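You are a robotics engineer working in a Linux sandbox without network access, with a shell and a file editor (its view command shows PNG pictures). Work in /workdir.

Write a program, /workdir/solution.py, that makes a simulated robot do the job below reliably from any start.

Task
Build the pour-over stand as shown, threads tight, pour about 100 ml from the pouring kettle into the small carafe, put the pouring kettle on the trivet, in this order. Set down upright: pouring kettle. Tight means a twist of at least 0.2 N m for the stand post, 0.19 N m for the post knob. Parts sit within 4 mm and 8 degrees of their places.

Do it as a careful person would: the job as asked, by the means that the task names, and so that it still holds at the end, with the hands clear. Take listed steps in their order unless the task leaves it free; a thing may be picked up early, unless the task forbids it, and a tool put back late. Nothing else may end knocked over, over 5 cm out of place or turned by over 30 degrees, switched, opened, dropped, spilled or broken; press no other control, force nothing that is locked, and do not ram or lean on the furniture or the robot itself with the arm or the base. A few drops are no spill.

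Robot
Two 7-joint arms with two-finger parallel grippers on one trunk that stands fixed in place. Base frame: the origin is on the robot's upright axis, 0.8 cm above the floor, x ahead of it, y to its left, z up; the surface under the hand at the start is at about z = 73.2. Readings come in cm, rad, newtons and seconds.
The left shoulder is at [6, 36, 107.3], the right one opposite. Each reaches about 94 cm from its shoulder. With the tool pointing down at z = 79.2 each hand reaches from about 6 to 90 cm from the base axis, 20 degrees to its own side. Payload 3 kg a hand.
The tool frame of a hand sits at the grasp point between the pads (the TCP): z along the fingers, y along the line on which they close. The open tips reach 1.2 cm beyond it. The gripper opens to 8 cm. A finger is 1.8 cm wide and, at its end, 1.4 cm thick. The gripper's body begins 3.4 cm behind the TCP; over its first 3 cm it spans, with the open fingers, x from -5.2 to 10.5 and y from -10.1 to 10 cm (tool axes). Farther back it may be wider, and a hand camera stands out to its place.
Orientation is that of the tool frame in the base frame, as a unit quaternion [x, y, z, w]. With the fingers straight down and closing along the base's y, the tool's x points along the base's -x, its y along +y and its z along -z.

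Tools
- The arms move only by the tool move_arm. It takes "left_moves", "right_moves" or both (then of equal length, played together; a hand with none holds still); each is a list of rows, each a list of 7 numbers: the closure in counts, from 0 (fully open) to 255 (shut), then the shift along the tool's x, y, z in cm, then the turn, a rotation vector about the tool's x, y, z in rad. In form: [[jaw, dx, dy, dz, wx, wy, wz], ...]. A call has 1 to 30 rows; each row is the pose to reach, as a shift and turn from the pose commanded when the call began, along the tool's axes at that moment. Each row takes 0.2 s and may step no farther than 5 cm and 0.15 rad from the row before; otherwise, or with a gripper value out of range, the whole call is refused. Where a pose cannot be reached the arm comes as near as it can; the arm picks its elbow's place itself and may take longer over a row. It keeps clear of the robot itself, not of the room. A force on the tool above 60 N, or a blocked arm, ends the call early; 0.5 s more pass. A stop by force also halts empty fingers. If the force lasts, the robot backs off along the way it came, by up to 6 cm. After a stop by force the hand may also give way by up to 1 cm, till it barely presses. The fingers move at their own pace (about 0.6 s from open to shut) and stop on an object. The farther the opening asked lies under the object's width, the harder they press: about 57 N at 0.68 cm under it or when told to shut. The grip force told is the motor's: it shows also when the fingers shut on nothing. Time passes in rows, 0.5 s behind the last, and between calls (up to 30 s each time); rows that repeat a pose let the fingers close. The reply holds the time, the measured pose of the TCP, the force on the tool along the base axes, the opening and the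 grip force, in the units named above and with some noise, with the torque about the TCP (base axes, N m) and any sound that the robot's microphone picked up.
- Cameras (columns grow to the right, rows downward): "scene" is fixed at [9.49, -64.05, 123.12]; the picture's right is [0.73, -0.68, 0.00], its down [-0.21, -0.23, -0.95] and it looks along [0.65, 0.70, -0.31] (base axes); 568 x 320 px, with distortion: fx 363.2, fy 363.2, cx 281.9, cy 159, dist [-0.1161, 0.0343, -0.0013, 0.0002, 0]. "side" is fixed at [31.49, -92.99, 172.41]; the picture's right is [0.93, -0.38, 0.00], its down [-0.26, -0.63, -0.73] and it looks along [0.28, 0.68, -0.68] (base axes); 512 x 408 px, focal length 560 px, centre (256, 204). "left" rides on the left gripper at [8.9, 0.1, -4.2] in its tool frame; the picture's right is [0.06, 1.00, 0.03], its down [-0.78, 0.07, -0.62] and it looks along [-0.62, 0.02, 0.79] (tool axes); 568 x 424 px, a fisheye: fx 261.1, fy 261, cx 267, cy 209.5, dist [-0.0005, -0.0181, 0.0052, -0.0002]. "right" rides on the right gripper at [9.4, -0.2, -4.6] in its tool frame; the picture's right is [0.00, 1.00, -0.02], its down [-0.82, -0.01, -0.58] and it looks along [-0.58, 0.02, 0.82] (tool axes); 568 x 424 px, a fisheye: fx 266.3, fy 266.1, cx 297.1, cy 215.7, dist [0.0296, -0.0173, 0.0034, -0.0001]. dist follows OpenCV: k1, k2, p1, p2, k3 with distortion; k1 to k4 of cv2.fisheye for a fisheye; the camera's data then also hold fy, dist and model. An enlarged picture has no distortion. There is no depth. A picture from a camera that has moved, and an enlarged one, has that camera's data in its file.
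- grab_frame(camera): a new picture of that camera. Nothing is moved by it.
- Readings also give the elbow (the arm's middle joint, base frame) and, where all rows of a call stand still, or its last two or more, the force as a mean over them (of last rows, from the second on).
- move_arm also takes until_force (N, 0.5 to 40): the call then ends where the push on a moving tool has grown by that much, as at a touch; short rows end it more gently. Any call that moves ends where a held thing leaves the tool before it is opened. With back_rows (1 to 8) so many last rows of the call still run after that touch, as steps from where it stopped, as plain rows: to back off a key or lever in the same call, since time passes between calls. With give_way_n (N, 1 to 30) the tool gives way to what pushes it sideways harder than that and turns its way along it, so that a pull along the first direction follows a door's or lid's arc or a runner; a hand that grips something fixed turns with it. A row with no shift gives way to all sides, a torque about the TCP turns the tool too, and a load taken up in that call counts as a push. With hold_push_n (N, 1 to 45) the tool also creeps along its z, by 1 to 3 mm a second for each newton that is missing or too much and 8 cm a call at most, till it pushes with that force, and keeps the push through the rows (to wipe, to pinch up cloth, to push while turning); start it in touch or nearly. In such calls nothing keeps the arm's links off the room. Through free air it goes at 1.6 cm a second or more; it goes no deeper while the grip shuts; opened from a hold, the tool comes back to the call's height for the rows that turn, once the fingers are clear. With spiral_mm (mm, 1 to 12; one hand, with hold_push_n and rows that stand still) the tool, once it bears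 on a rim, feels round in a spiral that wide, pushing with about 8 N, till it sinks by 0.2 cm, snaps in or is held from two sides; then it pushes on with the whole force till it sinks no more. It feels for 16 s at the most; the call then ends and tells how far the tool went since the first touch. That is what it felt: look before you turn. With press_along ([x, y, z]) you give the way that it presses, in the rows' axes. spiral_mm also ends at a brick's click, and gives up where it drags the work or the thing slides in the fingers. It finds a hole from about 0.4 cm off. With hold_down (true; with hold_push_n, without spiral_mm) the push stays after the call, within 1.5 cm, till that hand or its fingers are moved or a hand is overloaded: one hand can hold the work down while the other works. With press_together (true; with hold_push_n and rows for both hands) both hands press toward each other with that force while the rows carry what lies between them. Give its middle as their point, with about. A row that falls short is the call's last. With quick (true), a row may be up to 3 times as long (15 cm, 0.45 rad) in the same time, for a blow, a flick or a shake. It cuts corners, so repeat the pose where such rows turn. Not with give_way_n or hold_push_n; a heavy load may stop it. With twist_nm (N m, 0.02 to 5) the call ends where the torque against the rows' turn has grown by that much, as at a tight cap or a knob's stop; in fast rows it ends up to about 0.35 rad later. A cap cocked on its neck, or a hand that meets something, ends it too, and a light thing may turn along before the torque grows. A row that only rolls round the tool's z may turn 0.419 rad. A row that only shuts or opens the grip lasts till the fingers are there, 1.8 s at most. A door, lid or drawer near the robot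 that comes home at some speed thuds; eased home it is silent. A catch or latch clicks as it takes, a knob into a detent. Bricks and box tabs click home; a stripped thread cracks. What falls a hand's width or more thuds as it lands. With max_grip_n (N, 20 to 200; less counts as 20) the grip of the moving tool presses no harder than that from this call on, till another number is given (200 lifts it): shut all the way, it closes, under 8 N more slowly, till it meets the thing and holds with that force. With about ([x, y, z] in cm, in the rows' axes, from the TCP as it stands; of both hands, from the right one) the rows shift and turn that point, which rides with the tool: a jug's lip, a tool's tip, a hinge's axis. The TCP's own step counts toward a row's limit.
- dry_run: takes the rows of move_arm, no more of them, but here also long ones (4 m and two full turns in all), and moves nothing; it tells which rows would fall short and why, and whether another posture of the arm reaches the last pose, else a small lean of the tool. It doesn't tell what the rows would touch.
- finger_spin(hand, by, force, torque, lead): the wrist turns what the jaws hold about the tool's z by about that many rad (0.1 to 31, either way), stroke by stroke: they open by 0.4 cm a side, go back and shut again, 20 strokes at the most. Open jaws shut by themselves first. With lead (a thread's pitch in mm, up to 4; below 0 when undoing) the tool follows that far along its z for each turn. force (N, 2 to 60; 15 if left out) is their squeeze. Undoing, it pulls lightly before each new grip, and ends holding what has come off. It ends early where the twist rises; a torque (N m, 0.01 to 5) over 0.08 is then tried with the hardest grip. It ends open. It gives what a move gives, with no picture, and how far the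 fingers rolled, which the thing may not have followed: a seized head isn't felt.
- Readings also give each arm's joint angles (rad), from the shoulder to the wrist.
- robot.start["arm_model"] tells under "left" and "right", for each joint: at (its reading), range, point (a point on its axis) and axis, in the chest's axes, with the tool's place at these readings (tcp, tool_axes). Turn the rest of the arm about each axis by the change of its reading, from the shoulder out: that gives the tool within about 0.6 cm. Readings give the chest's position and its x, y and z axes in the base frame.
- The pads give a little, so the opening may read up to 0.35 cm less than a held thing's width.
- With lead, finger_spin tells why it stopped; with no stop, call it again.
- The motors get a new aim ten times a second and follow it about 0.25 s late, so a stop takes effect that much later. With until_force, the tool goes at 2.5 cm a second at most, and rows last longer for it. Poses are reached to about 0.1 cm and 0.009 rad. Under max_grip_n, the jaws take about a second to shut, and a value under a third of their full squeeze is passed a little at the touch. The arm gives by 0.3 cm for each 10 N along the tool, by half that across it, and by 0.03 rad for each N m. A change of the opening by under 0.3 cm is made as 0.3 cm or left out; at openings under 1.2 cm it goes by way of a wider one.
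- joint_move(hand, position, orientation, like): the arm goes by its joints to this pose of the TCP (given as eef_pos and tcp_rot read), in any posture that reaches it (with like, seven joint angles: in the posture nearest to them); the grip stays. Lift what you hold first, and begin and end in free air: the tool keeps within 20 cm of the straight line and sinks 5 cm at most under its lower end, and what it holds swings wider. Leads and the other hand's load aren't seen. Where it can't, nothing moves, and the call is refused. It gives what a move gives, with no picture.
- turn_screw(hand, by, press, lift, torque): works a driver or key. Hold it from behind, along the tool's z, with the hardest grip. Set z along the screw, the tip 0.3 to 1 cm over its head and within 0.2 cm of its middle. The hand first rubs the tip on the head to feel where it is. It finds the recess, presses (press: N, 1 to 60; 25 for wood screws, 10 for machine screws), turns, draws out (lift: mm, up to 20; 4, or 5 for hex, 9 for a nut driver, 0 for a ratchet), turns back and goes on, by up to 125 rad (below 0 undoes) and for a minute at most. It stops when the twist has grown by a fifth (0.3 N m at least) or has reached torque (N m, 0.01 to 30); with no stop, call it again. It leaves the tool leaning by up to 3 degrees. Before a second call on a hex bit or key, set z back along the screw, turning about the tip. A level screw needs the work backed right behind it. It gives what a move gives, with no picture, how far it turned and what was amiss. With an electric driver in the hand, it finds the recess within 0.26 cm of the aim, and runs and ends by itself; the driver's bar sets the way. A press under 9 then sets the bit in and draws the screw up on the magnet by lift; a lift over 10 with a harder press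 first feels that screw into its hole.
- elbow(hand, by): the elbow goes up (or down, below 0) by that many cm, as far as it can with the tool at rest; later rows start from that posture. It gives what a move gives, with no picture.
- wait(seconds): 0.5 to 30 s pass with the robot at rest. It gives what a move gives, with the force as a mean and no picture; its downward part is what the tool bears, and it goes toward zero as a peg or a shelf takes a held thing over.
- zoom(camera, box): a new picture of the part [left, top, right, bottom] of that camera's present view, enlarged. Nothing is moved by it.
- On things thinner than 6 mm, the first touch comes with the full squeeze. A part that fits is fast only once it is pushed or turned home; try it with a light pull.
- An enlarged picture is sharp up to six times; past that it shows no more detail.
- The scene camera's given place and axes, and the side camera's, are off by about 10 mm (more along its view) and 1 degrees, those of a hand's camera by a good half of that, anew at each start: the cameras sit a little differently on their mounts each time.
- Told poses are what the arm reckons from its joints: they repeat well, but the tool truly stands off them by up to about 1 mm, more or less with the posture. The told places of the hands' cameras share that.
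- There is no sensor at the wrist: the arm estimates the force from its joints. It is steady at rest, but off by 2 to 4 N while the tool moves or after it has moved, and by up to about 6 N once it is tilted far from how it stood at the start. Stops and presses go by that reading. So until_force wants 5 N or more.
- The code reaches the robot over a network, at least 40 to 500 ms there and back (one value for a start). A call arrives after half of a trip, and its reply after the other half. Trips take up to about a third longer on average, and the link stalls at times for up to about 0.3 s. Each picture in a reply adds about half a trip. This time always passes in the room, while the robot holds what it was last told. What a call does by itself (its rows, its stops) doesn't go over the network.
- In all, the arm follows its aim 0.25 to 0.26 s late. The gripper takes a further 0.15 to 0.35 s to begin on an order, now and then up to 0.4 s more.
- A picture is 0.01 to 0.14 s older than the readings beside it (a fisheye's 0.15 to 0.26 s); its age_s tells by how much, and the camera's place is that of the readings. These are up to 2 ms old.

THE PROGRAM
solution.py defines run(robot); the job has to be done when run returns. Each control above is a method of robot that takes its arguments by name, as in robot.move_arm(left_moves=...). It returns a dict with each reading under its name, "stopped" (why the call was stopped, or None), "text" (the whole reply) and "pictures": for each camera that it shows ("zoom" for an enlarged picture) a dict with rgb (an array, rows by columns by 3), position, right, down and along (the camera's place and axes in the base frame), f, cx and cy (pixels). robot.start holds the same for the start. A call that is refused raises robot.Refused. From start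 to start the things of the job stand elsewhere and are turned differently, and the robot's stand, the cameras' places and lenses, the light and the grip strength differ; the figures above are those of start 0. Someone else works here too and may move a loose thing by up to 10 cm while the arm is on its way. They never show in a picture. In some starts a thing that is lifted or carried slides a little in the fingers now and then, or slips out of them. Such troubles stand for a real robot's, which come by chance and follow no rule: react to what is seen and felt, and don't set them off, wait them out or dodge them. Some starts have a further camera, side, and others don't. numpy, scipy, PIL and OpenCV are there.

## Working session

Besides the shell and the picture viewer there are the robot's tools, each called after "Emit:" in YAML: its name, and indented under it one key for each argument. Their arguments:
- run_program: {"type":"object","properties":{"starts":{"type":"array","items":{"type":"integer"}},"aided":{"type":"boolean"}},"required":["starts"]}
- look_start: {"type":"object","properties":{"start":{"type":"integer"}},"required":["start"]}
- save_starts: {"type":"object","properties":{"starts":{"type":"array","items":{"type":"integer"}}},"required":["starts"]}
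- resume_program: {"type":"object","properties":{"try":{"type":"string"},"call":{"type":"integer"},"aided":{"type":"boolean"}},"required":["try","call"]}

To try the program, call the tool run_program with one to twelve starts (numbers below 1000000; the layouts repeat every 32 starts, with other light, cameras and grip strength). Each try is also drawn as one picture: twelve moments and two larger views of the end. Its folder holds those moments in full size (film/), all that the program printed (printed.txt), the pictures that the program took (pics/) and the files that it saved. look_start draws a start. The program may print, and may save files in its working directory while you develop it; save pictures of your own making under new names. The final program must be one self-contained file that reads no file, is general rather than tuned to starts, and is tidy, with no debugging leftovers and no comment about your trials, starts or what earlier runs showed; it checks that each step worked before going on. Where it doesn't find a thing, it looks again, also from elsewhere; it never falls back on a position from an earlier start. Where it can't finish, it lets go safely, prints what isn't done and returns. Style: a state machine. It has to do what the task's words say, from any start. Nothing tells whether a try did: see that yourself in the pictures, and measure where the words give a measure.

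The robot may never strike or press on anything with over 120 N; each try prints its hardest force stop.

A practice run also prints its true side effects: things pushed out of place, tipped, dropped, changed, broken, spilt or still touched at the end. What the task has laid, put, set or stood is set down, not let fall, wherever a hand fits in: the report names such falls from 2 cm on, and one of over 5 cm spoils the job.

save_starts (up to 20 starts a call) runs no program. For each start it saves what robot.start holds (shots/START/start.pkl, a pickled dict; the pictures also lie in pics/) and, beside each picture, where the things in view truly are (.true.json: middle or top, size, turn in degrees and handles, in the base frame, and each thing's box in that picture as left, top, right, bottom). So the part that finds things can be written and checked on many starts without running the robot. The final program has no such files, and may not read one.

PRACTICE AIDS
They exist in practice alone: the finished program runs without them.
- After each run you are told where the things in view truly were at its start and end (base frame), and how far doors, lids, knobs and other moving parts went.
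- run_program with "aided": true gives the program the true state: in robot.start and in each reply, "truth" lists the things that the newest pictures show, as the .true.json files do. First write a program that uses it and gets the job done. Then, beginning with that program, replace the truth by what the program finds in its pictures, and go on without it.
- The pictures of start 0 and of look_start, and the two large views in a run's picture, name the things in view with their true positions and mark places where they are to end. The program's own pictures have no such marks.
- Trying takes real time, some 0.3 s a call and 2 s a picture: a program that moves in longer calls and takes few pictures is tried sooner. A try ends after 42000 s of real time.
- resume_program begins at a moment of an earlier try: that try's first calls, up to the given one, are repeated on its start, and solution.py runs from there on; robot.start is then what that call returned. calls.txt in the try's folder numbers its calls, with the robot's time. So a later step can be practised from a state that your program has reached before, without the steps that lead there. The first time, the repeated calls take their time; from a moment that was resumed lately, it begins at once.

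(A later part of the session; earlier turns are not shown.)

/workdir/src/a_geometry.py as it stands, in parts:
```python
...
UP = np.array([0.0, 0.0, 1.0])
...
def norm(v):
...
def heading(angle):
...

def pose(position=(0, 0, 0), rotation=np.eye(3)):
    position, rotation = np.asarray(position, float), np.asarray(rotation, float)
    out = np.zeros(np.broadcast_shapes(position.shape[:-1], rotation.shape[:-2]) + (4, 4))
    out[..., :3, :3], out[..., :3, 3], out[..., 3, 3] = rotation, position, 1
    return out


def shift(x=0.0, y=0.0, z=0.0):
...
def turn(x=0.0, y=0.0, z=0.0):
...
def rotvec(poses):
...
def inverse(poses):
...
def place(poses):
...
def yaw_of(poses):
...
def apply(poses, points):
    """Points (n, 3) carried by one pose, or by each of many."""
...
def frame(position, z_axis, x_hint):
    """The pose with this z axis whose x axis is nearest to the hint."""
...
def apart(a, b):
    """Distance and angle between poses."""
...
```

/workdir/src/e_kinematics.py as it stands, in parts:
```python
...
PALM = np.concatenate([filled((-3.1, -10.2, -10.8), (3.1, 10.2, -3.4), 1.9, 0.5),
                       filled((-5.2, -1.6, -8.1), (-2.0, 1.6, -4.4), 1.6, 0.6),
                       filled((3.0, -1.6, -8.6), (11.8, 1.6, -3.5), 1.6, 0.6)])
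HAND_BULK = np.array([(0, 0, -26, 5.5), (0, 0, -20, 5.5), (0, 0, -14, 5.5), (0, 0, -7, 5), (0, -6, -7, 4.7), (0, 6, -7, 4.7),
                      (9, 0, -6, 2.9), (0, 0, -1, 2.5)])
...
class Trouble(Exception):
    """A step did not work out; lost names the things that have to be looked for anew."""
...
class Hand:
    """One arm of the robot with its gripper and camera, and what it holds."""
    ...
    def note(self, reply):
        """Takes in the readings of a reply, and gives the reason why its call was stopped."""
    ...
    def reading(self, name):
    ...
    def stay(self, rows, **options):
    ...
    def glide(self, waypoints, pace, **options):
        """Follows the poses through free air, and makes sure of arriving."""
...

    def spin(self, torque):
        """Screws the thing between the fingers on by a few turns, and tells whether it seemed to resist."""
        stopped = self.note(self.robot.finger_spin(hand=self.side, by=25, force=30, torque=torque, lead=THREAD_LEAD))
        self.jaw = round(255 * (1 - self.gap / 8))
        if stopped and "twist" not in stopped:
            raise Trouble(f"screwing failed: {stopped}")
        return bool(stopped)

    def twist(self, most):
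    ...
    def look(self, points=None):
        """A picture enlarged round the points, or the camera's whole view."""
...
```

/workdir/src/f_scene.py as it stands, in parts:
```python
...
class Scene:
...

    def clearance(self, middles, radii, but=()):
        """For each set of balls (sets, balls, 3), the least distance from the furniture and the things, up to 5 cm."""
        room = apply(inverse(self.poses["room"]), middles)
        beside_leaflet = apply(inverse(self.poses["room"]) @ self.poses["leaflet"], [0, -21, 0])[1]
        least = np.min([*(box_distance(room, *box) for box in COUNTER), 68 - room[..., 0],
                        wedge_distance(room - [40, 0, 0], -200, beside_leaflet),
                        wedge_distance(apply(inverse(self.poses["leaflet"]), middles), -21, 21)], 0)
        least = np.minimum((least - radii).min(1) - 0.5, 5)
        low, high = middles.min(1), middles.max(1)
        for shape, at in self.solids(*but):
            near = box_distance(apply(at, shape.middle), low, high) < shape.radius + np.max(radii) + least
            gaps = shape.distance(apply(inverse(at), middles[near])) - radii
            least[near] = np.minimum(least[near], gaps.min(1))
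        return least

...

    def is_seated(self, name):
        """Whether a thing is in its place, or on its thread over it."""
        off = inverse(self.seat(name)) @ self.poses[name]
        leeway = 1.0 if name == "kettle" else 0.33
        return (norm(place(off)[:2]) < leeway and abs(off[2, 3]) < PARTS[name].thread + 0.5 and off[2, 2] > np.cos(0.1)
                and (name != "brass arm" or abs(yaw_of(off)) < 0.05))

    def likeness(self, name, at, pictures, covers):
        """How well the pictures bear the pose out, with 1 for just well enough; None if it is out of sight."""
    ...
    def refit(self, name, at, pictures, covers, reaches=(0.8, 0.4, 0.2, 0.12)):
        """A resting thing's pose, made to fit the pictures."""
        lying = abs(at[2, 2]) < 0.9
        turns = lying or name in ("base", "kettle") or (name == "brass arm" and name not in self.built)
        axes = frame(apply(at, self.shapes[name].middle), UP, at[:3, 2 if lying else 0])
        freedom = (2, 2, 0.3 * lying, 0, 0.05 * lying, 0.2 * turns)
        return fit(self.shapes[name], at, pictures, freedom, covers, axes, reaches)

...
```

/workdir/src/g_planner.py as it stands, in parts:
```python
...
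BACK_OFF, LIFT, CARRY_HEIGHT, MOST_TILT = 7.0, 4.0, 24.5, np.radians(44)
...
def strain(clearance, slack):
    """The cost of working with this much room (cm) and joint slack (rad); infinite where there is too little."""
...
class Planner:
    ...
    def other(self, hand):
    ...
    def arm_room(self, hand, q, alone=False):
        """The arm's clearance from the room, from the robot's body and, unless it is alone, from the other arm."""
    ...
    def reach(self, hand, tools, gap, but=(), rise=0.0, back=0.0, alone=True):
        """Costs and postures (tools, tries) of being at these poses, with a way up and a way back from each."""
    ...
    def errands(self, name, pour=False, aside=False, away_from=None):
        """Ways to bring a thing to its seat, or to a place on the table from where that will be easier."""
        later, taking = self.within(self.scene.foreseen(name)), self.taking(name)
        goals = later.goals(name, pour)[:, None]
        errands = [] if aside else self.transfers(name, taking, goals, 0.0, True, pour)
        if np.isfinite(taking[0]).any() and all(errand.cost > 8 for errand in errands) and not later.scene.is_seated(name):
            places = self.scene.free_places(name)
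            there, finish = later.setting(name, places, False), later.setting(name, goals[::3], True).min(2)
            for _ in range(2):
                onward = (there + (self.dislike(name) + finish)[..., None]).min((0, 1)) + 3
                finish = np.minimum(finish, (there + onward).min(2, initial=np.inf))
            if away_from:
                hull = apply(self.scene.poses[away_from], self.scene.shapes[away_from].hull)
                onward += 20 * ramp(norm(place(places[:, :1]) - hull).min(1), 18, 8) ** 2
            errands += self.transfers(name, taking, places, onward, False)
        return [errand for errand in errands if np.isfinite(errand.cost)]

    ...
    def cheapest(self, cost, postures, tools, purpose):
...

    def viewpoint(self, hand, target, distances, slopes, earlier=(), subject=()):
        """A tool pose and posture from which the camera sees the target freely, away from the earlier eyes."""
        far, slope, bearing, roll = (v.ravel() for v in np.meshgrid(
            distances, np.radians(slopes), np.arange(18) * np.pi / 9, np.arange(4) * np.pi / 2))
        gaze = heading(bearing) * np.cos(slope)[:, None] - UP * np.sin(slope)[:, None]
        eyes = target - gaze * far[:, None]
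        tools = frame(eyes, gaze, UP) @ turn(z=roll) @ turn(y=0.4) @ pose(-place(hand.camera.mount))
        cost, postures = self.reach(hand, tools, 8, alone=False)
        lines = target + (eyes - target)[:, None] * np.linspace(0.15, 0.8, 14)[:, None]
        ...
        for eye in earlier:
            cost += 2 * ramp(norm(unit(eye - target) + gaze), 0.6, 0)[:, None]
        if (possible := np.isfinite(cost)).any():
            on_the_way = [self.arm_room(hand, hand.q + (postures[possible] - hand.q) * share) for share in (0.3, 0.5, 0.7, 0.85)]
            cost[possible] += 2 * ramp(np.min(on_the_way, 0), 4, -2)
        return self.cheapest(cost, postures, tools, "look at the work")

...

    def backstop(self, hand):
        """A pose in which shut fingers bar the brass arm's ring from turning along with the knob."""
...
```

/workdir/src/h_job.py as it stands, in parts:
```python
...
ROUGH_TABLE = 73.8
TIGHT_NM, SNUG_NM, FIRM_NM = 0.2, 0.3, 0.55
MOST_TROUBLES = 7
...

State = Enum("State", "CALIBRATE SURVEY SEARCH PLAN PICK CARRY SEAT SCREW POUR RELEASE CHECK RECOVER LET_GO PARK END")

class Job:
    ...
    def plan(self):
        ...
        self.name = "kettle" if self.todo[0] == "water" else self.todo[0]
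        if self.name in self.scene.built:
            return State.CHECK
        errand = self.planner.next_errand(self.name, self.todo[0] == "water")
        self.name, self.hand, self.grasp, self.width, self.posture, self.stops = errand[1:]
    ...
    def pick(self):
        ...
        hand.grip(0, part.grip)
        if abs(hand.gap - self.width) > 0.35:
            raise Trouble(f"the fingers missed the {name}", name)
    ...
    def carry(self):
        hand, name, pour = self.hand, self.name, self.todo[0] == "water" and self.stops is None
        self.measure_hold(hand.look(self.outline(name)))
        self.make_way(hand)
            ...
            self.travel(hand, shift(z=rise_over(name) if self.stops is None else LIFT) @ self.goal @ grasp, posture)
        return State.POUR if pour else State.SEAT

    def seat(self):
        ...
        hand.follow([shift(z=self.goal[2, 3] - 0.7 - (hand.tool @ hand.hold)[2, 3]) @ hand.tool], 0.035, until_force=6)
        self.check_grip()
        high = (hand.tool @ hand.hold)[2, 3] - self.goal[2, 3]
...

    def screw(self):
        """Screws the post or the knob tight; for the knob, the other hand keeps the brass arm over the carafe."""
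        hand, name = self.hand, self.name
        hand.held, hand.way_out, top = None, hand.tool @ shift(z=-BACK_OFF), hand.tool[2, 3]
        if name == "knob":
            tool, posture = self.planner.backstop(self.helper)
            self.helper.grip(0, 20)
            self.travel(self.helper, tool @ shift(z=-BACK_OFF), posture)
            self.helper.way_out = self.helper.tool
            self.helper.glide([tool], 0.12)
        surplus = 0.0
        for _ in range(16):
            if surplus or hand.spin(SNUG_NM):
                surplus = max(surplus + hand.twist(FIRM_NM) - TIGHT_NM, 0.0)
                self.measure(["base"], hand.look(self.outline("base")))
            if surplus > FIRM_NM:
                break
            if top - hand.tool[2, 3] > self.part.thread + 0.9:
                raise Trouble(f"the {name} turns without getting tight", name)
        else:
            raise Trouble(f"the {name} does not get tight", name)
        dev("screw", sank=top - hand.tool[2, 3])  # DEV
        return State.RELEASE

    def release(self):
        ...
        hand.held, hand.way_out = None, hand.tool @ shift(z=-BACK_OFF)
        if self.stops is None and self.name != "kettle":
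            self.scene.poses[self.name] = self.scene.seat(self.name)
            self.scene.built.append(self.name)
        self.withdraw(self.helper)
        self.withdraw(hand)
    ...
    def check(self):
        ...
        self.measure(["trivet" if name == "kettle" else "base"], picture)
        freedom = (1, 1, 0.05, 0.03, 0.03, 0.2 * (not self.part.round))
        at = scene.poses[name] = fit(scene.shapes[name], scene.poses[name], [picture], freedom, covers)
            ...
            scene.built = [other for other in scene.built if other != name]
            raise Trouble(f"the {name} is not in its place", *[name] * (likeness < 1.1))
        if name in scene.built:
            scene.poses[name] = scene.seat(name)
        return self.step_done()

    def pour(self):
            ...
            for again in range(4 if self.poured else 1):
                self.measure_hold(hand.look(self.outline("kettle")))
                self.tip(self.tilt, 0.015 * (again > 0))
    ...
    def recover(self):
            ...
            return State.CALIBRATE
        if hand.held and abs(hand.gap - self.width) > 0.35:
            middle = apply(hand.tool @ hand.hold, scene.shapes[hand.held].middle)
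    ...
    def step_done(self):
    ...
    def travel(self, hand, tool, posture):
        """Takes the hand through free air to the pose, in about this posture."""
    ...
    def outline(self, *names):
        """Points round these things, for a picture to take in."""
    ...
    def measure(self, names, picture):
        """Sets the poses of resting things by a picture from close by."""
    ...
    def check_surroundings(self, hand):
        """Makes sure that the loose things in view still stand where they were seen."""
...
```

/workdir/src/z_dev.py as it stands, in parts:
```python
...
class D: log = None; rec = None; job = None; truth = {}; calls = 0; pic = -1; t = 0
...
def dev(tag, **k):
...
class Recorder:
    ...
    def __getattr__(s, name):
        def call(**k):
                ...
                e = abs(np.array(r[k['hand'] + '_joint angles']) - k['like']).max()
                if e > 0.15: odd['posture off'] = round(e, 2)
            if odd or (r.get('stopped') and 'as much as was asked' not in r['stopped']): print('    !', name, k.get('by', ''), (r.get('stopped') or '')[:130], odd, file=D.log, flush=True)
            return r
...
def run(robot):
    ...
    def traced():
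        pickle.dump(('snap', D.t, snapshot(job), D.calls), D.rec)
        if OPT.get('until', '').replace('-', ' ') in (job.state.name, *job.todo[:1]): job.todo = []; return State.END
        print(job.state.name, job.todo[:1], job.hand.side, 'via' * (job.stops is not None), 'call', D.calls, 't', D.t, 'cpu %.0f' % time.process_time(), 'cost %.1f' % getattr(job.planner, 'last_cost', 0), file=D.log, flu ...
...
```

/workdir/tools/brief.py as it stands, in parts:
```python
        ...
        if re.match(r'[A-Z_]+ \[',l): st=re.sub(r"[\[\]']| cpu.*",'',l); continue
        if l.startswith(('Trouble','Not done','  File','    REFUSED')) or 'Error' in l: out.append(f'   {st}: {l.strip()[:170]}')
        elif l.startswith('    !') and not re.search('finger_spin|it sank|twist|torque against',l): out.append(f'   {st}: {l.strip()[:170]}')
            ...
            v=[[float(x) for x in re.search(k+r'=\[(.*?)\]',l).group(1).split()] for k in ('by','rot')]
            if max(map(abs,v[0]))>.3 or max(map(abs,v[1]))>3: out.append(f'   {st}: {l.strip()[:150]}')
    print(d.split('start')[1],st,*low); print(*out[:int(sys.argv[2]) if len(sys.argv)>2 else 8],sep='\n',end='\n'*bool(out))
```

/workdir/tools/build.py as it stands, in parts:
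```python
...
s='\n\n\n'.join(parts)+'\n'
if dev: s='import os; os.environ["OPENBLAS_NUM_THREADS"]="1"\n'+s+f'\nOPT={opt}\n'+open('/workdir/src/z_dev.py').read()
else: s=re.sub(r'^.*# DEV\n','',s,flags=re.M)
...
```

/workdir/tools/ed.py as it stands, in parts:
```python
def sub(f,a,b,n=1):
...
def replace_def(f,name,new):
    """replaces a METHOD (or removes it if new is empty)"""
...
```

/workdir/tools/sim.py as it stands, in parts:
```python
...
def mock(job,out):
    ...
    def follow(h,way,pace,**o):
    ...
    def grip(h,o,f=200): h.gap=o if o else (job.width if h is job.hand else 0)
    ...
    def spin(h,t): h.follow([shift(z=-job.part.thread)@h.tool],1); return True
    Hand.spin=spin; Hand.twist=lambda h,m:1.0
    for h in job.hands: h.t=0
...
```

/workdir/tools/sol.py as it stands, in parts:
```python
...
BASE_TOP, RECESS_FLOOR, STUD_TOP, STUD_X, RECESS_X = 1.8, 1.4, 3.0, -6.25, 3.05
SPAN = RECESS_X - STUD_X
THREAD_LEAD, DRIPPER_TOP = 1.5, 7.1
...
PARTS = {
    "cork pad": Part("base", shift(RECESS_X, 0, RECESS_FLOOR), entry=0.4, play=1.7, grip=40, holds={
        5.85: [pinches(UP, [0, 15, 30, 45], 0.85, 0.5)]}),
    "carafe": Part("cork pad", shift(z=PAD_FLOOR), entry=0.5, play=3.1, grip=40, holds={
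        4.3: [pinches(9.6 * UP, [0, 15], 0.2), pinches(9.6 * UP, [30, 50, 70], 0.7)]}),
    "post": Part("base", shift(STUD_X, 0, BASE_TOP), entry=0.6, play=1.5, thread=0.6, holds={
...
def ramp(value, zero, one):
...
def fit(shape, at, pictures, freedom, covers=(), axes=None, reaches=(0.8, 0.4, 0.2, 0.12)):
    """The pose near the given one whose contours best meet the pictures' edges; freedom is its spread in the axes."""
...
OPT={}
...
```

View /workdir/tmp/a.png

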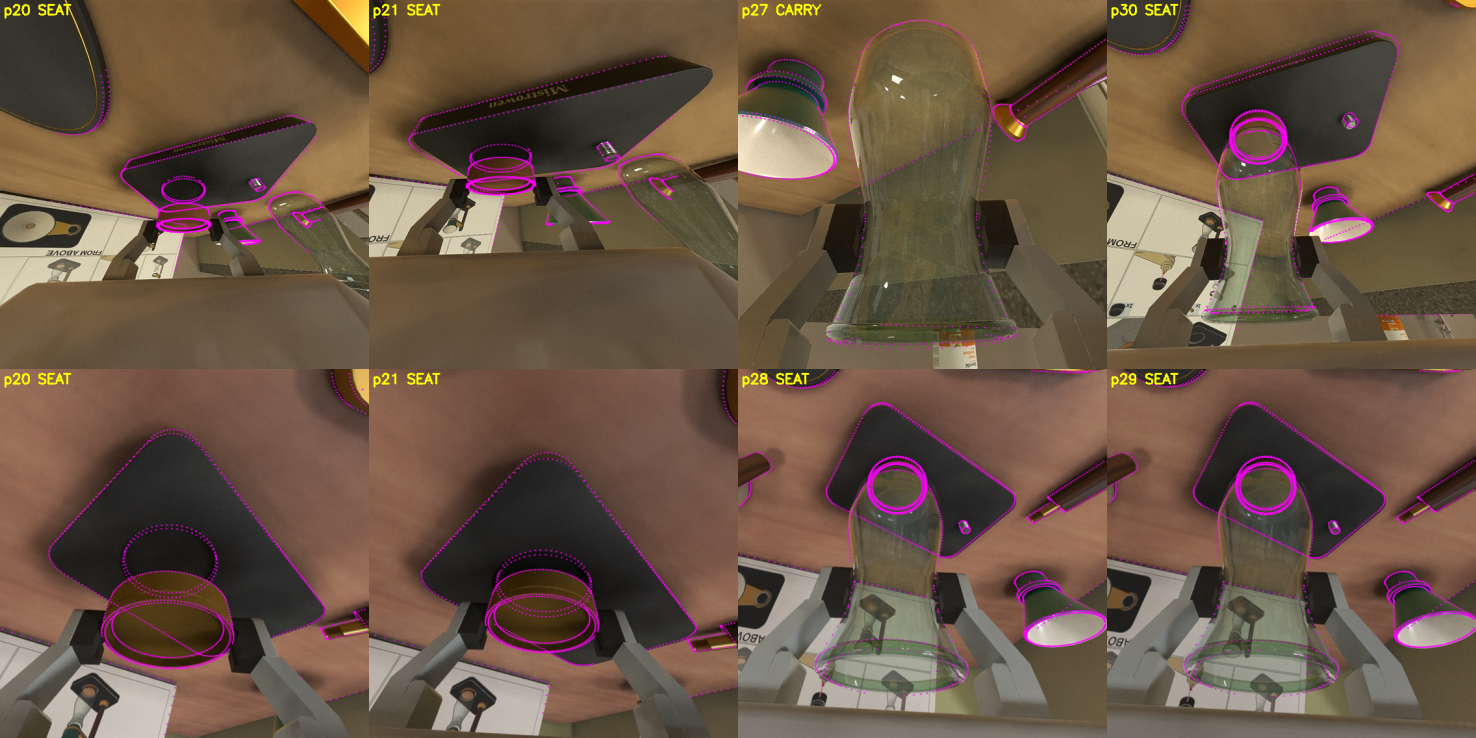

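```bash
cd /workdir && PYTHONPATH=tools python - <<'E'
from ed import *
replace_def('e_kinematics.py','spin','''
    def spin(self, torque):
        """Screws the thing between the fingers on by a few turns, or till it resists."""
        stopped = self.note(self.robot.finger_spin(hand=self.side, by=25, force=30, torque=torque, lead=THREAD_LEAD))
        self.jaw = round(255 * (1 - self.gap / 8))
        if stopped and "twist" not in stopped:
            raise Trouble(f"screwing failed: {stopped}")
''')
replace_def('e_kinematics.py','twist','''
    def bears_twist(self, torque):
        """Tries to turn on with the hardest grip, and tells whether the thing withstood that twist three times running."""
        opening, sense = self.gap, self.chain.axes[6] @ self.chain.tool[:3, 2]
        if sense * (self.q[6] - (self.chain.low[6] + self.chain.high[6]) / 2) > 0:
            self.glide([self.tool @ turn(z=-0.5)], 0.8)
        self.grip(0)
        firm = all("torque" in (self.follow([self.tool @ turn(z=0.08)], 0.08, twist_nm=torque) or "") for _ in range(3))
        self.grip(opening)
        dev("twist", firm=firm)  # DEV
        return firm

    def press_down(self, force, rows, **options):
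        return self.stay(rows, hold_push_n=force, press_along=(-self.tool[2, :3]).tolist(), **options)
''')
replace_def('h_job.py','screw','''
    def screw(self):
        """Screws the post or the knob tight, while the other hand holds the base down or bars the brass arm."""
        hand, helper, name = self.hand, self.helper, self.name
        hand.held, hand.way_out, top = None, hand.tool @ shift(z=-BACK_OFF), hand.tool[2, 3]
        self.lost = ["base", name]
        tool, posture = self.planner.hold_down(helper) if name == "post" else self.planner.backstop(helper)
        helper.grip(0, 20)
        self.travel(helper, tool @ shift(z=-BACK_OFF), posture)
        helper.way_out = helper.tool
        helper.glide([tool], 0.12)
        if name == "post":
            helper.press_down(15, 8, hold_down=True)
            dev("press", by=place(helper.tool) - place(tool), force=helper.reading("force"))  # DEV
        for attempt in range(9):
            hand.spin(SNUG_NM)
            if hand.bears_twist(np.interp(attempt, [4, 8], [SNUG_NM, TIGHT_NM])):
                dev("screw", sank=top - hand.tool[2, 3])  # DEV
                self.lost = []
                return State.RELEASE
            if top - hand.tool[2, 3] > self.part.thread + 0.7:
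                break
        raise Trouble(f"the {name} does not get tight")
''')
sub('h_job.py','TIGHT_NM, SNUG_NM, FIRM_NM = 0.2, 0.3, 0.55','TIGHT_NM, SNUG_NM = 0.23, 0.32')
replace_def('g_planner.py','backstop','''
    def steadying(self, hand, tools, name, dislike):
        """The best of these poses in which shut fingers touch a thing, clear of the other hand as it spins."""
        balls = np.r_[PALM, HAND_BULK[:3]]
        middles = apply(inverse(self.other(hand).tool) @ tools, balls[:, :3])
        swept = (np.maximum(norm(middles[..., :2]) - 11.2, middles[..., 2] + 2.2) - balls[:, 3]).min(1)
        cost, postures = self.reach(hand, tools, 0, [name], back=BACK_OFF, alone=False)
        cost += (strain(swept + 1, 1) + dislike)[:, None] + self.detour(hand, cost, postures)
        return self.cheapest(cost, postures, tools, f"steady the {name}")

    def hold_down(self, hand):
        """A pose just over a place where shut fingers can press on the base."""
        x, y, bearing, slope = (v.ravel() for v in np.meshgrid(
            [-1.5, 7.5], [-4.3, 4.3], np.arange(24) * np.pi / 12, np.radians([25, 40, 55])))
        tools = frame(0 * UP, slanting(bearing, slope), UP)
        tools = self.scene.poses["base"] @ shift(x, y, BASE_TOP + 0.5) @ tools @ shift(0.8, 0, -1.2)
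        return self.steadying(hand, tools, "base", 0.5 * (x < 0))

    def backstop(self, hand):
        """A pose in which shut fingers bar the brass arm's ring from turning along with the knob."""
        bearing, slope, roll = (np.radians(v.ravel()) for v in np.meshgrid(range(75, 136, 15), [3, 15, 27], range(-90, 91, 30)))
        tools, ahead = frame(0 * UP, slanting(bearing, slope), -UP) @ turn(z=roll), heading(bearing)
        corners = apply(tools, [(x, y, 1.2) for x in (-0.7, 0.7) for y in (-1.3, 1.3)])
        tools = pose([SPAN, 0, 0.3] - ahead * (2.95 + np.sum(corners * ahead[:, None], -1).max(1))[:, None]
                     - UP * corners[..., 2].mean(1)[:, None] * 0.5) @ tools
        return self.steadying(hand, self.scene.seat("brass arm") @ tools, "brass arm", abs(bearing - 1.77) + 0.5 * abs(roll))
''')
sub('g_planner.py','''        if (possible := np.isfinite(cost)).any():
            on_the_way = [self.arm_room(hand, hand.q + (postures[possible] - hand.q) * share) for share in (0.3, 0.5, 0.7, 0.85)]
            cost[possible] += 2 * ramp(np.min(on_the_way, 0), 4, -2)
        return self.cheapest(cost, postures,''','''        return self.cheapest(cost + self.detour(hand, cost, postures), postures,''')
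sub('g_planner.py','''    def viewpoint(''','''    def detour(self, hand, cost, postures):
        """An extra cost for each possible posture to which the straight way is barred."""
        extra, possible = np.zeros(cost.shape), np.isfinite(cost)
        if possible.any():
            room = [self.arm_room(hand, hand.q + (postures[possible] - hand.q) * share) for share in (0.3, 0.5, 0.7, 0.85)]
            extra[possible] = 2 * ramp(np.min(room, 0), 4, -2)
        return extra

    def viewpoint(''')
sub('g_planner.py','gaze = heading(bearing) * np.cos(slope)[:, None] - UP * np.sin(slope)[:, None]','gaze = slanting(bearing, slope)')
sub('a_geometry.py','''def pose(''','''def slanting(bearings, slopes):
    """Directions toward the bearings that point down by the slopes."""
    return heading(bearings) * np.cos(slopes)[:, None] - UP * np.sin(slopes)[:, None]


def pose(''')
replace_def('h_job.py','measure_hold','''
    def measure_hold(self):
        """Sees that the thing is still in the fingers, and how it sits there now."""
        hand, shape = self.hand, self.scene.shapes[self.name]
        if self.dropped():
            raise Trouble(f"the {self.name} has left the fingers")
        picture, at = hand.look(self.outline(self.name)), hand.tool @ hand.hold
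        starts = [at, *shift(z=[-0.35, -0.7, -1.1, 0.4]) @ at, *hand.tool @ turn(y=[-0.25, -0.1, 0.1, 0.25]) @ hand.hold,
                  *hand.tool @ shift(x=[-0.5, 0.5]) @ hand.hold]
        poses = [fit(shape, start, [picture], (0.1, 0.03, 0.2, 0.01, 0.04, 0.03), (), picture.tool, (0.3, 0.15, 0.08))
                 for start in starts]
        merit = [(self.scene.likeness(self.name, each, [picture], ()) or 0) * (1 - 0.03 * min(np.sqrt(k), 3))
                 for k, each in enumerate(poses)]
        at = poses[np.argmax(merit)]  # DEV
        change = inverse(picture.tool) @ at @ inverse(hand.hold)  # DEV
        dev("hold", name=self.name, at=at, by=place(change), rot=np.degrees(rotvec(change)), like=max(merit), k=int(np.argmax(merit)))  # DEV
        hand.hold = inverse(picture.tool) @ poses[np.argmax(merit)]
''')
replace_def('h_job.py','check_grip','''
    def dropped(self):
        return abs(self.hand.gap - self.width) > 0.35

    def off_goal(self):
        return place(self.hand.tool @ self.hand.hold) - place(self.goal)
''')
sub('h_job.py','self.measure_hold(hand.look(self.outline(name)))','self.measure_hold()')
sub('h_job.py','self.measure_hold(hand.look(self.outline("kettle")))','self.measure_hold()')
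sub('h_job.py','if abs(hand.gap - self.width) > 0.35:','if self.dropped():')
sub('h_job.py','if hand.held and abs(hand.gap - self.width) > 0.35:','if hand.held and self.dropped():')
replace_def('h_job.py','seat','''
    def aim(self):
        """Brings the held thing to just over its place, by sight."""
        hand, name, part, scene = self.hand, self.name, self.part, self.scene
        self.measure_hold()
        self.check_surroundings(hand)
        if self.stops is None:
            parents = list(dict.fromkeys(["base"] * (name != "kettle") + [part.parent]))
            on_parent = inverse(scene.poses[part.parent]) @ self.goal
            self.measure(parents, hand.look(self.outline(*parents)))
            self.goal = scene.poses[part.parent] @ on_parent
        if name == "post":
            self.goal = pose(heading(2.4 * self.troubles) * 0.11 * np.sqrt(self.troubles)) @ self.goal
        hand.way_out = hand.tool
        for height in (1.3, 1.1, 0.9):
            hand.glide([shift(z=part.entry + height) @ self.goal @ inverse(hand.hold)], 0.1)
            self.measure_hold()
            dev("aim", miss=self.off_goal()[:2])  # DEV
            if norm(self.off_goal()[:2]) < (0.06 if self.stops is None and name != "kettle" else 0.25):
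                break
        return State.SEAT

    def seat(self):
        """Lowers the held thing till it bears, and feels for the hole if it stays high."""
        hand, name, part = self.hand, self.name, self.part
        into_hole = self.stops is None and name != "kettle"
        hand.follow([shift(z=-0.7 - self.off_goal()[2]) @ hand.tool], 0.035, until_force=6)
        if self.dropped() or abs(self.off_goal()[2]) > 0.45 * part.entry:
            self.measure_hold()
        high = self.off_goal()[2]
        dev("seat", high=high)  # DEV
        if into_hole and (high > 0.45 * part.entry or name == "knob"):
            felt = hand.press_down(8, 3, spiral_mm=4)
            high = self.off_goal()[2] - 0.15 * ("sank" in (felt or ""))
            dev("spiral", high=high, found=felt)  # DEV
        if self.dropped() or not -0.6 < high < (0.55 * part.entry + 0.05 if into_hole else 0.6):
            if into_hole and part.thread:
                hand.follow([hand.tool @ turn(z=-0.5)], 0.5)  # frees a thread that may have caught
            raise Trouble(f"the {name} did not come to rest in its place")
        self.scene.poses[name] = self.goal
        if not (into_hole and part.thread):
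            return State.RELEASE
        on_axis = frame(place(hand.tool @ hand.hold) + UP * part.grasps[0, 2, 3], -UP, hand.tool[:3, 0])
        far, angle = apart(hand.tool, on_axis)
        dev("axis", far=far, angle=angle)  # DEV
        if far > 0.25 or angle > 0.035:
            hand.grip(self.width + 1.2)
            hand.held, hand.way_out = None, on_axis @ shift(z=-BACK_OFF)
            hand.glide([on_axis], 0.1)
        return State.SCREW
''')
sub('h_job.py','PICK CARRY SEAT','PICK CARRY AIM SEAT')
sub('h_job.py','State.POUR if pour else State.SEAT','State.POUR if pour else State.AIM')
sub('h_job.py','''            raise Trouble(f"the {name} is not in its place", *[name] * (likeness < 1.1))''','''            raise Trouble(f"the {name} is not in its place", name)''')
sub('h_job.py','freedom = (1, 1, 0.05, 0.03, 0.03,','freedom = (1, 1, 0.05, 0.01, 0.01,')
sub('h_job.py','''        if self.name in self.scene.built:
            return State.CHECK
''','''        if self.name in self.scene.built or (not self.part.thread and self.todo[0] != "water" and self.scene.is_seated(self.name)):
            return State.CHECK
''')
sub('h_job.py','''        if name in scene.built:
            scene.poses[name] = scene.seat(name)
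        return self.step_done()''','''        scene.add_to_stand(name)
        return self.step_done()''')
sub('h_job.py','''        if self.stops is None and self.name != "kettle":
            self.scene.poses[self.name] = self.scene.seat(self.name)
            self.scene.built.append(self.name)
''','''        if self.stops is None:
            self.scene.add_to_stand(self.name)
''')
sub('f_scene.py','''    def clearance(''','''    def add_to_stand(self, name):
        if name != "kettle":
            self.poses[name], self.built = self.seat(name), list(dict.fromkeys([*self.built, name]))

    def clearance(''')
replace_def('f_scene.py','is_seated','''
    def is_seated(self, name):
        """Whether a thing is in its place, or on its thread over it."""
        off, middle = inverse(self.seat(name)) @ self.poses[name], self.shapes[name].middle * UP
        aside, leeway = apply(off, middle) - middle, {"kettle": 0.8, "dripper": 0.7}.get(name, 0.4)
        return bool(norm(aside[:2]) < leeway and abs(aside[2]) < PARTS[name].thread + 0.5 and off[2, 2] > np.cos(0.12)
                    and (name != "brass arm" or abs(yaw_of(off)) < 0.06))
''')
sub('f_scene.py','''        freedom = (2, 2, 0.3 * lying,''','''        on_thread = name in ("post", "knob") and name not in self.built and at[2, 3] > self.table + 1
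        freedom = (2, 2, 0.3 * (lying or on_thread),''')
sub('z_dev.py','''        if OPT.get('until', '')''','''        D.bad = getattr(D, 'bad', 0) + (job.state is State.RECOVER)
        if D.bad > int(OPT.get('bad', 5)) or D.t > 1900 or OPT.get('until', '')''')
sub('z_dev.py',"and 'as much as was asked' not in r['stopped'])","and 'as much as was asked' not in r['stopped'] and 'torque grew' not in r['stopped'])")
sub('z_dev.py',"if e > 0.15:","if e > 0.25:")
sub('tools/sim.py','Hand.twist=lambda h,m:1.0','Hand.bears_twist=lambda h,m:True; Hand.reading=lambda h,n:0')
sub('tools/brief.py','max(map(abs,v[0]))>.3 or max(map(abs,v[1]))>3','max(map(abs,v[0]))>.5 or max(map(abs,v[1]))>5')
sub('tools/brief.py',"'Not done','  File',","")
E
sed -i 's/; Hand.reading=lambda h,n:0//' tools/sim.py; python tools/build.py dev; cd tools; time python sim.py post | sed -E 's/ +view[0-9.]+//'
```

```text
1931 lines
0 post:Rv8.0 post:R1.6 TROUBLE SCREW: no free way was found for the left arm | swing 22 cpu 11
1 post:Lv8.5 post:L1.7 bras:L1.8 knob:L2.1 stop2.6 drip:L1.7 kett:L3.1 | swing 111 cpu 19
2 post:Rv15.4 post:Rv8.0 post:R1.7 bras:L1.7 knob:L2.1 stop3.6 drip:L1.7 kett:R2.8 | swing 141 cpu 29
3 post:Lv18.1 post:Lv10.4 post:L1.6 bras:L2.5 knob:L2.1 stop2.8 drip:L1.8 kett:L3.9 | swing 119 cpu 30
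4 drip:Lv6.6 post:Lv9.3 post:L2.1 bras:L2.8 knob:L3.2 stop3.4 drip:L1.7 kett:R2.8 | swing 138 cpu 27
5 drip:Rv6.6 post:Lv11.3 post:L1.7 bras:L1.7 knob:L2.1 stop3.0 drip:R1.8 kett:R2.8 | swing 128 cpu 26
6 post:Lv14.2 post:L1.7 bras:L2.1 knob:Lv7.7 knob:L2.3 stop3.2 drip:L1.7 kett:R3.7 | swing 128 cpu 19
7 drip:Lv6.9 post:Lv19.1 post:Lv11.3 post:L1.9 bras:R2.8 knob:Lv10.3 knob:L2.1 stop2.8 drip:R1.7 kett:R3.0 | swing 150 cpu 34
8 post:Rv11.7 post:R1.7 bras:R1.7 knob:R2.1 stop5.1 drip:R2.2 kett:R2.6 | swing 136 cpu 20
9 post:Rv8.2 post:R1.6 [SLACK SCREW -1.00] bras:R1.7 TROUBLE PICK: no free way was found for the left arm | swing 38 cpu 12
10 post:Lv9.5 post:L1.6 bras:L1.7 knob:L2.1 stop2.8 drip:L1.8 kett:L1.9 | swing 113 cpu 20
11 knob:Lv7.7 post:Lv8.6 post:L1.6 bras:L2.0 knob:L2.1 stop2.9 drip:L1.8 kett:L2.0 | swing 143 cpu 21
12 post:Lv11.8 post:R1.6 bras:R2.5 drip:Lv6.5 knob:Lv7.7 knob:L2.1 stop3.4 drip:L1.7 kett:R2.6 | swing 173 cpu 26
13 post:Lv8.5 post:L1.7 bras:L1.7 knob:Lv11.3 knob:L2.2 stop3.1 drip:L2.0 kett:Rv8.2 kett:R2.3 | swing 139 cpu 23
14 post:Lv13.5 post:L1.9 bras:L4.3 knob:L2.5 stop3.5 drip:L1.7 kett:R2.2 | swing 121 cpu 20
15 post:Lv14.5 post:L1.7 bras:L2.9 knob:L2.2 stop3.4 drip:L1.7 kett:R2.7 | swing 129 cpu 15
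real	3m0.337s
user	5m55.778s
sys	0m0.343s
```

```bash
cd /workdir && wc src/* && ls tools
```

```text
      0       0       0 src/__pycache__
    109     384    3249 src/a_geometry.py
    136     891    7169 src/b_shapes.py
    108     879    7031 src/c_things.py
    324    2113   17224 src/d_vision.py
    196    1246   10403 src/e_kinematics.py
    189    1278   11055 src/f_scene.py
    363    2618   21953 src/g_planner.py
    441    2316   22802 src/h_job.py
     69     229    3963 src/x_explore.py
     25     128    2087 src/x_head.py
     69     628    5250 src/z_dev.py
   2029   12710  112186 totalwc: src/__pycache__: Is a directory
```

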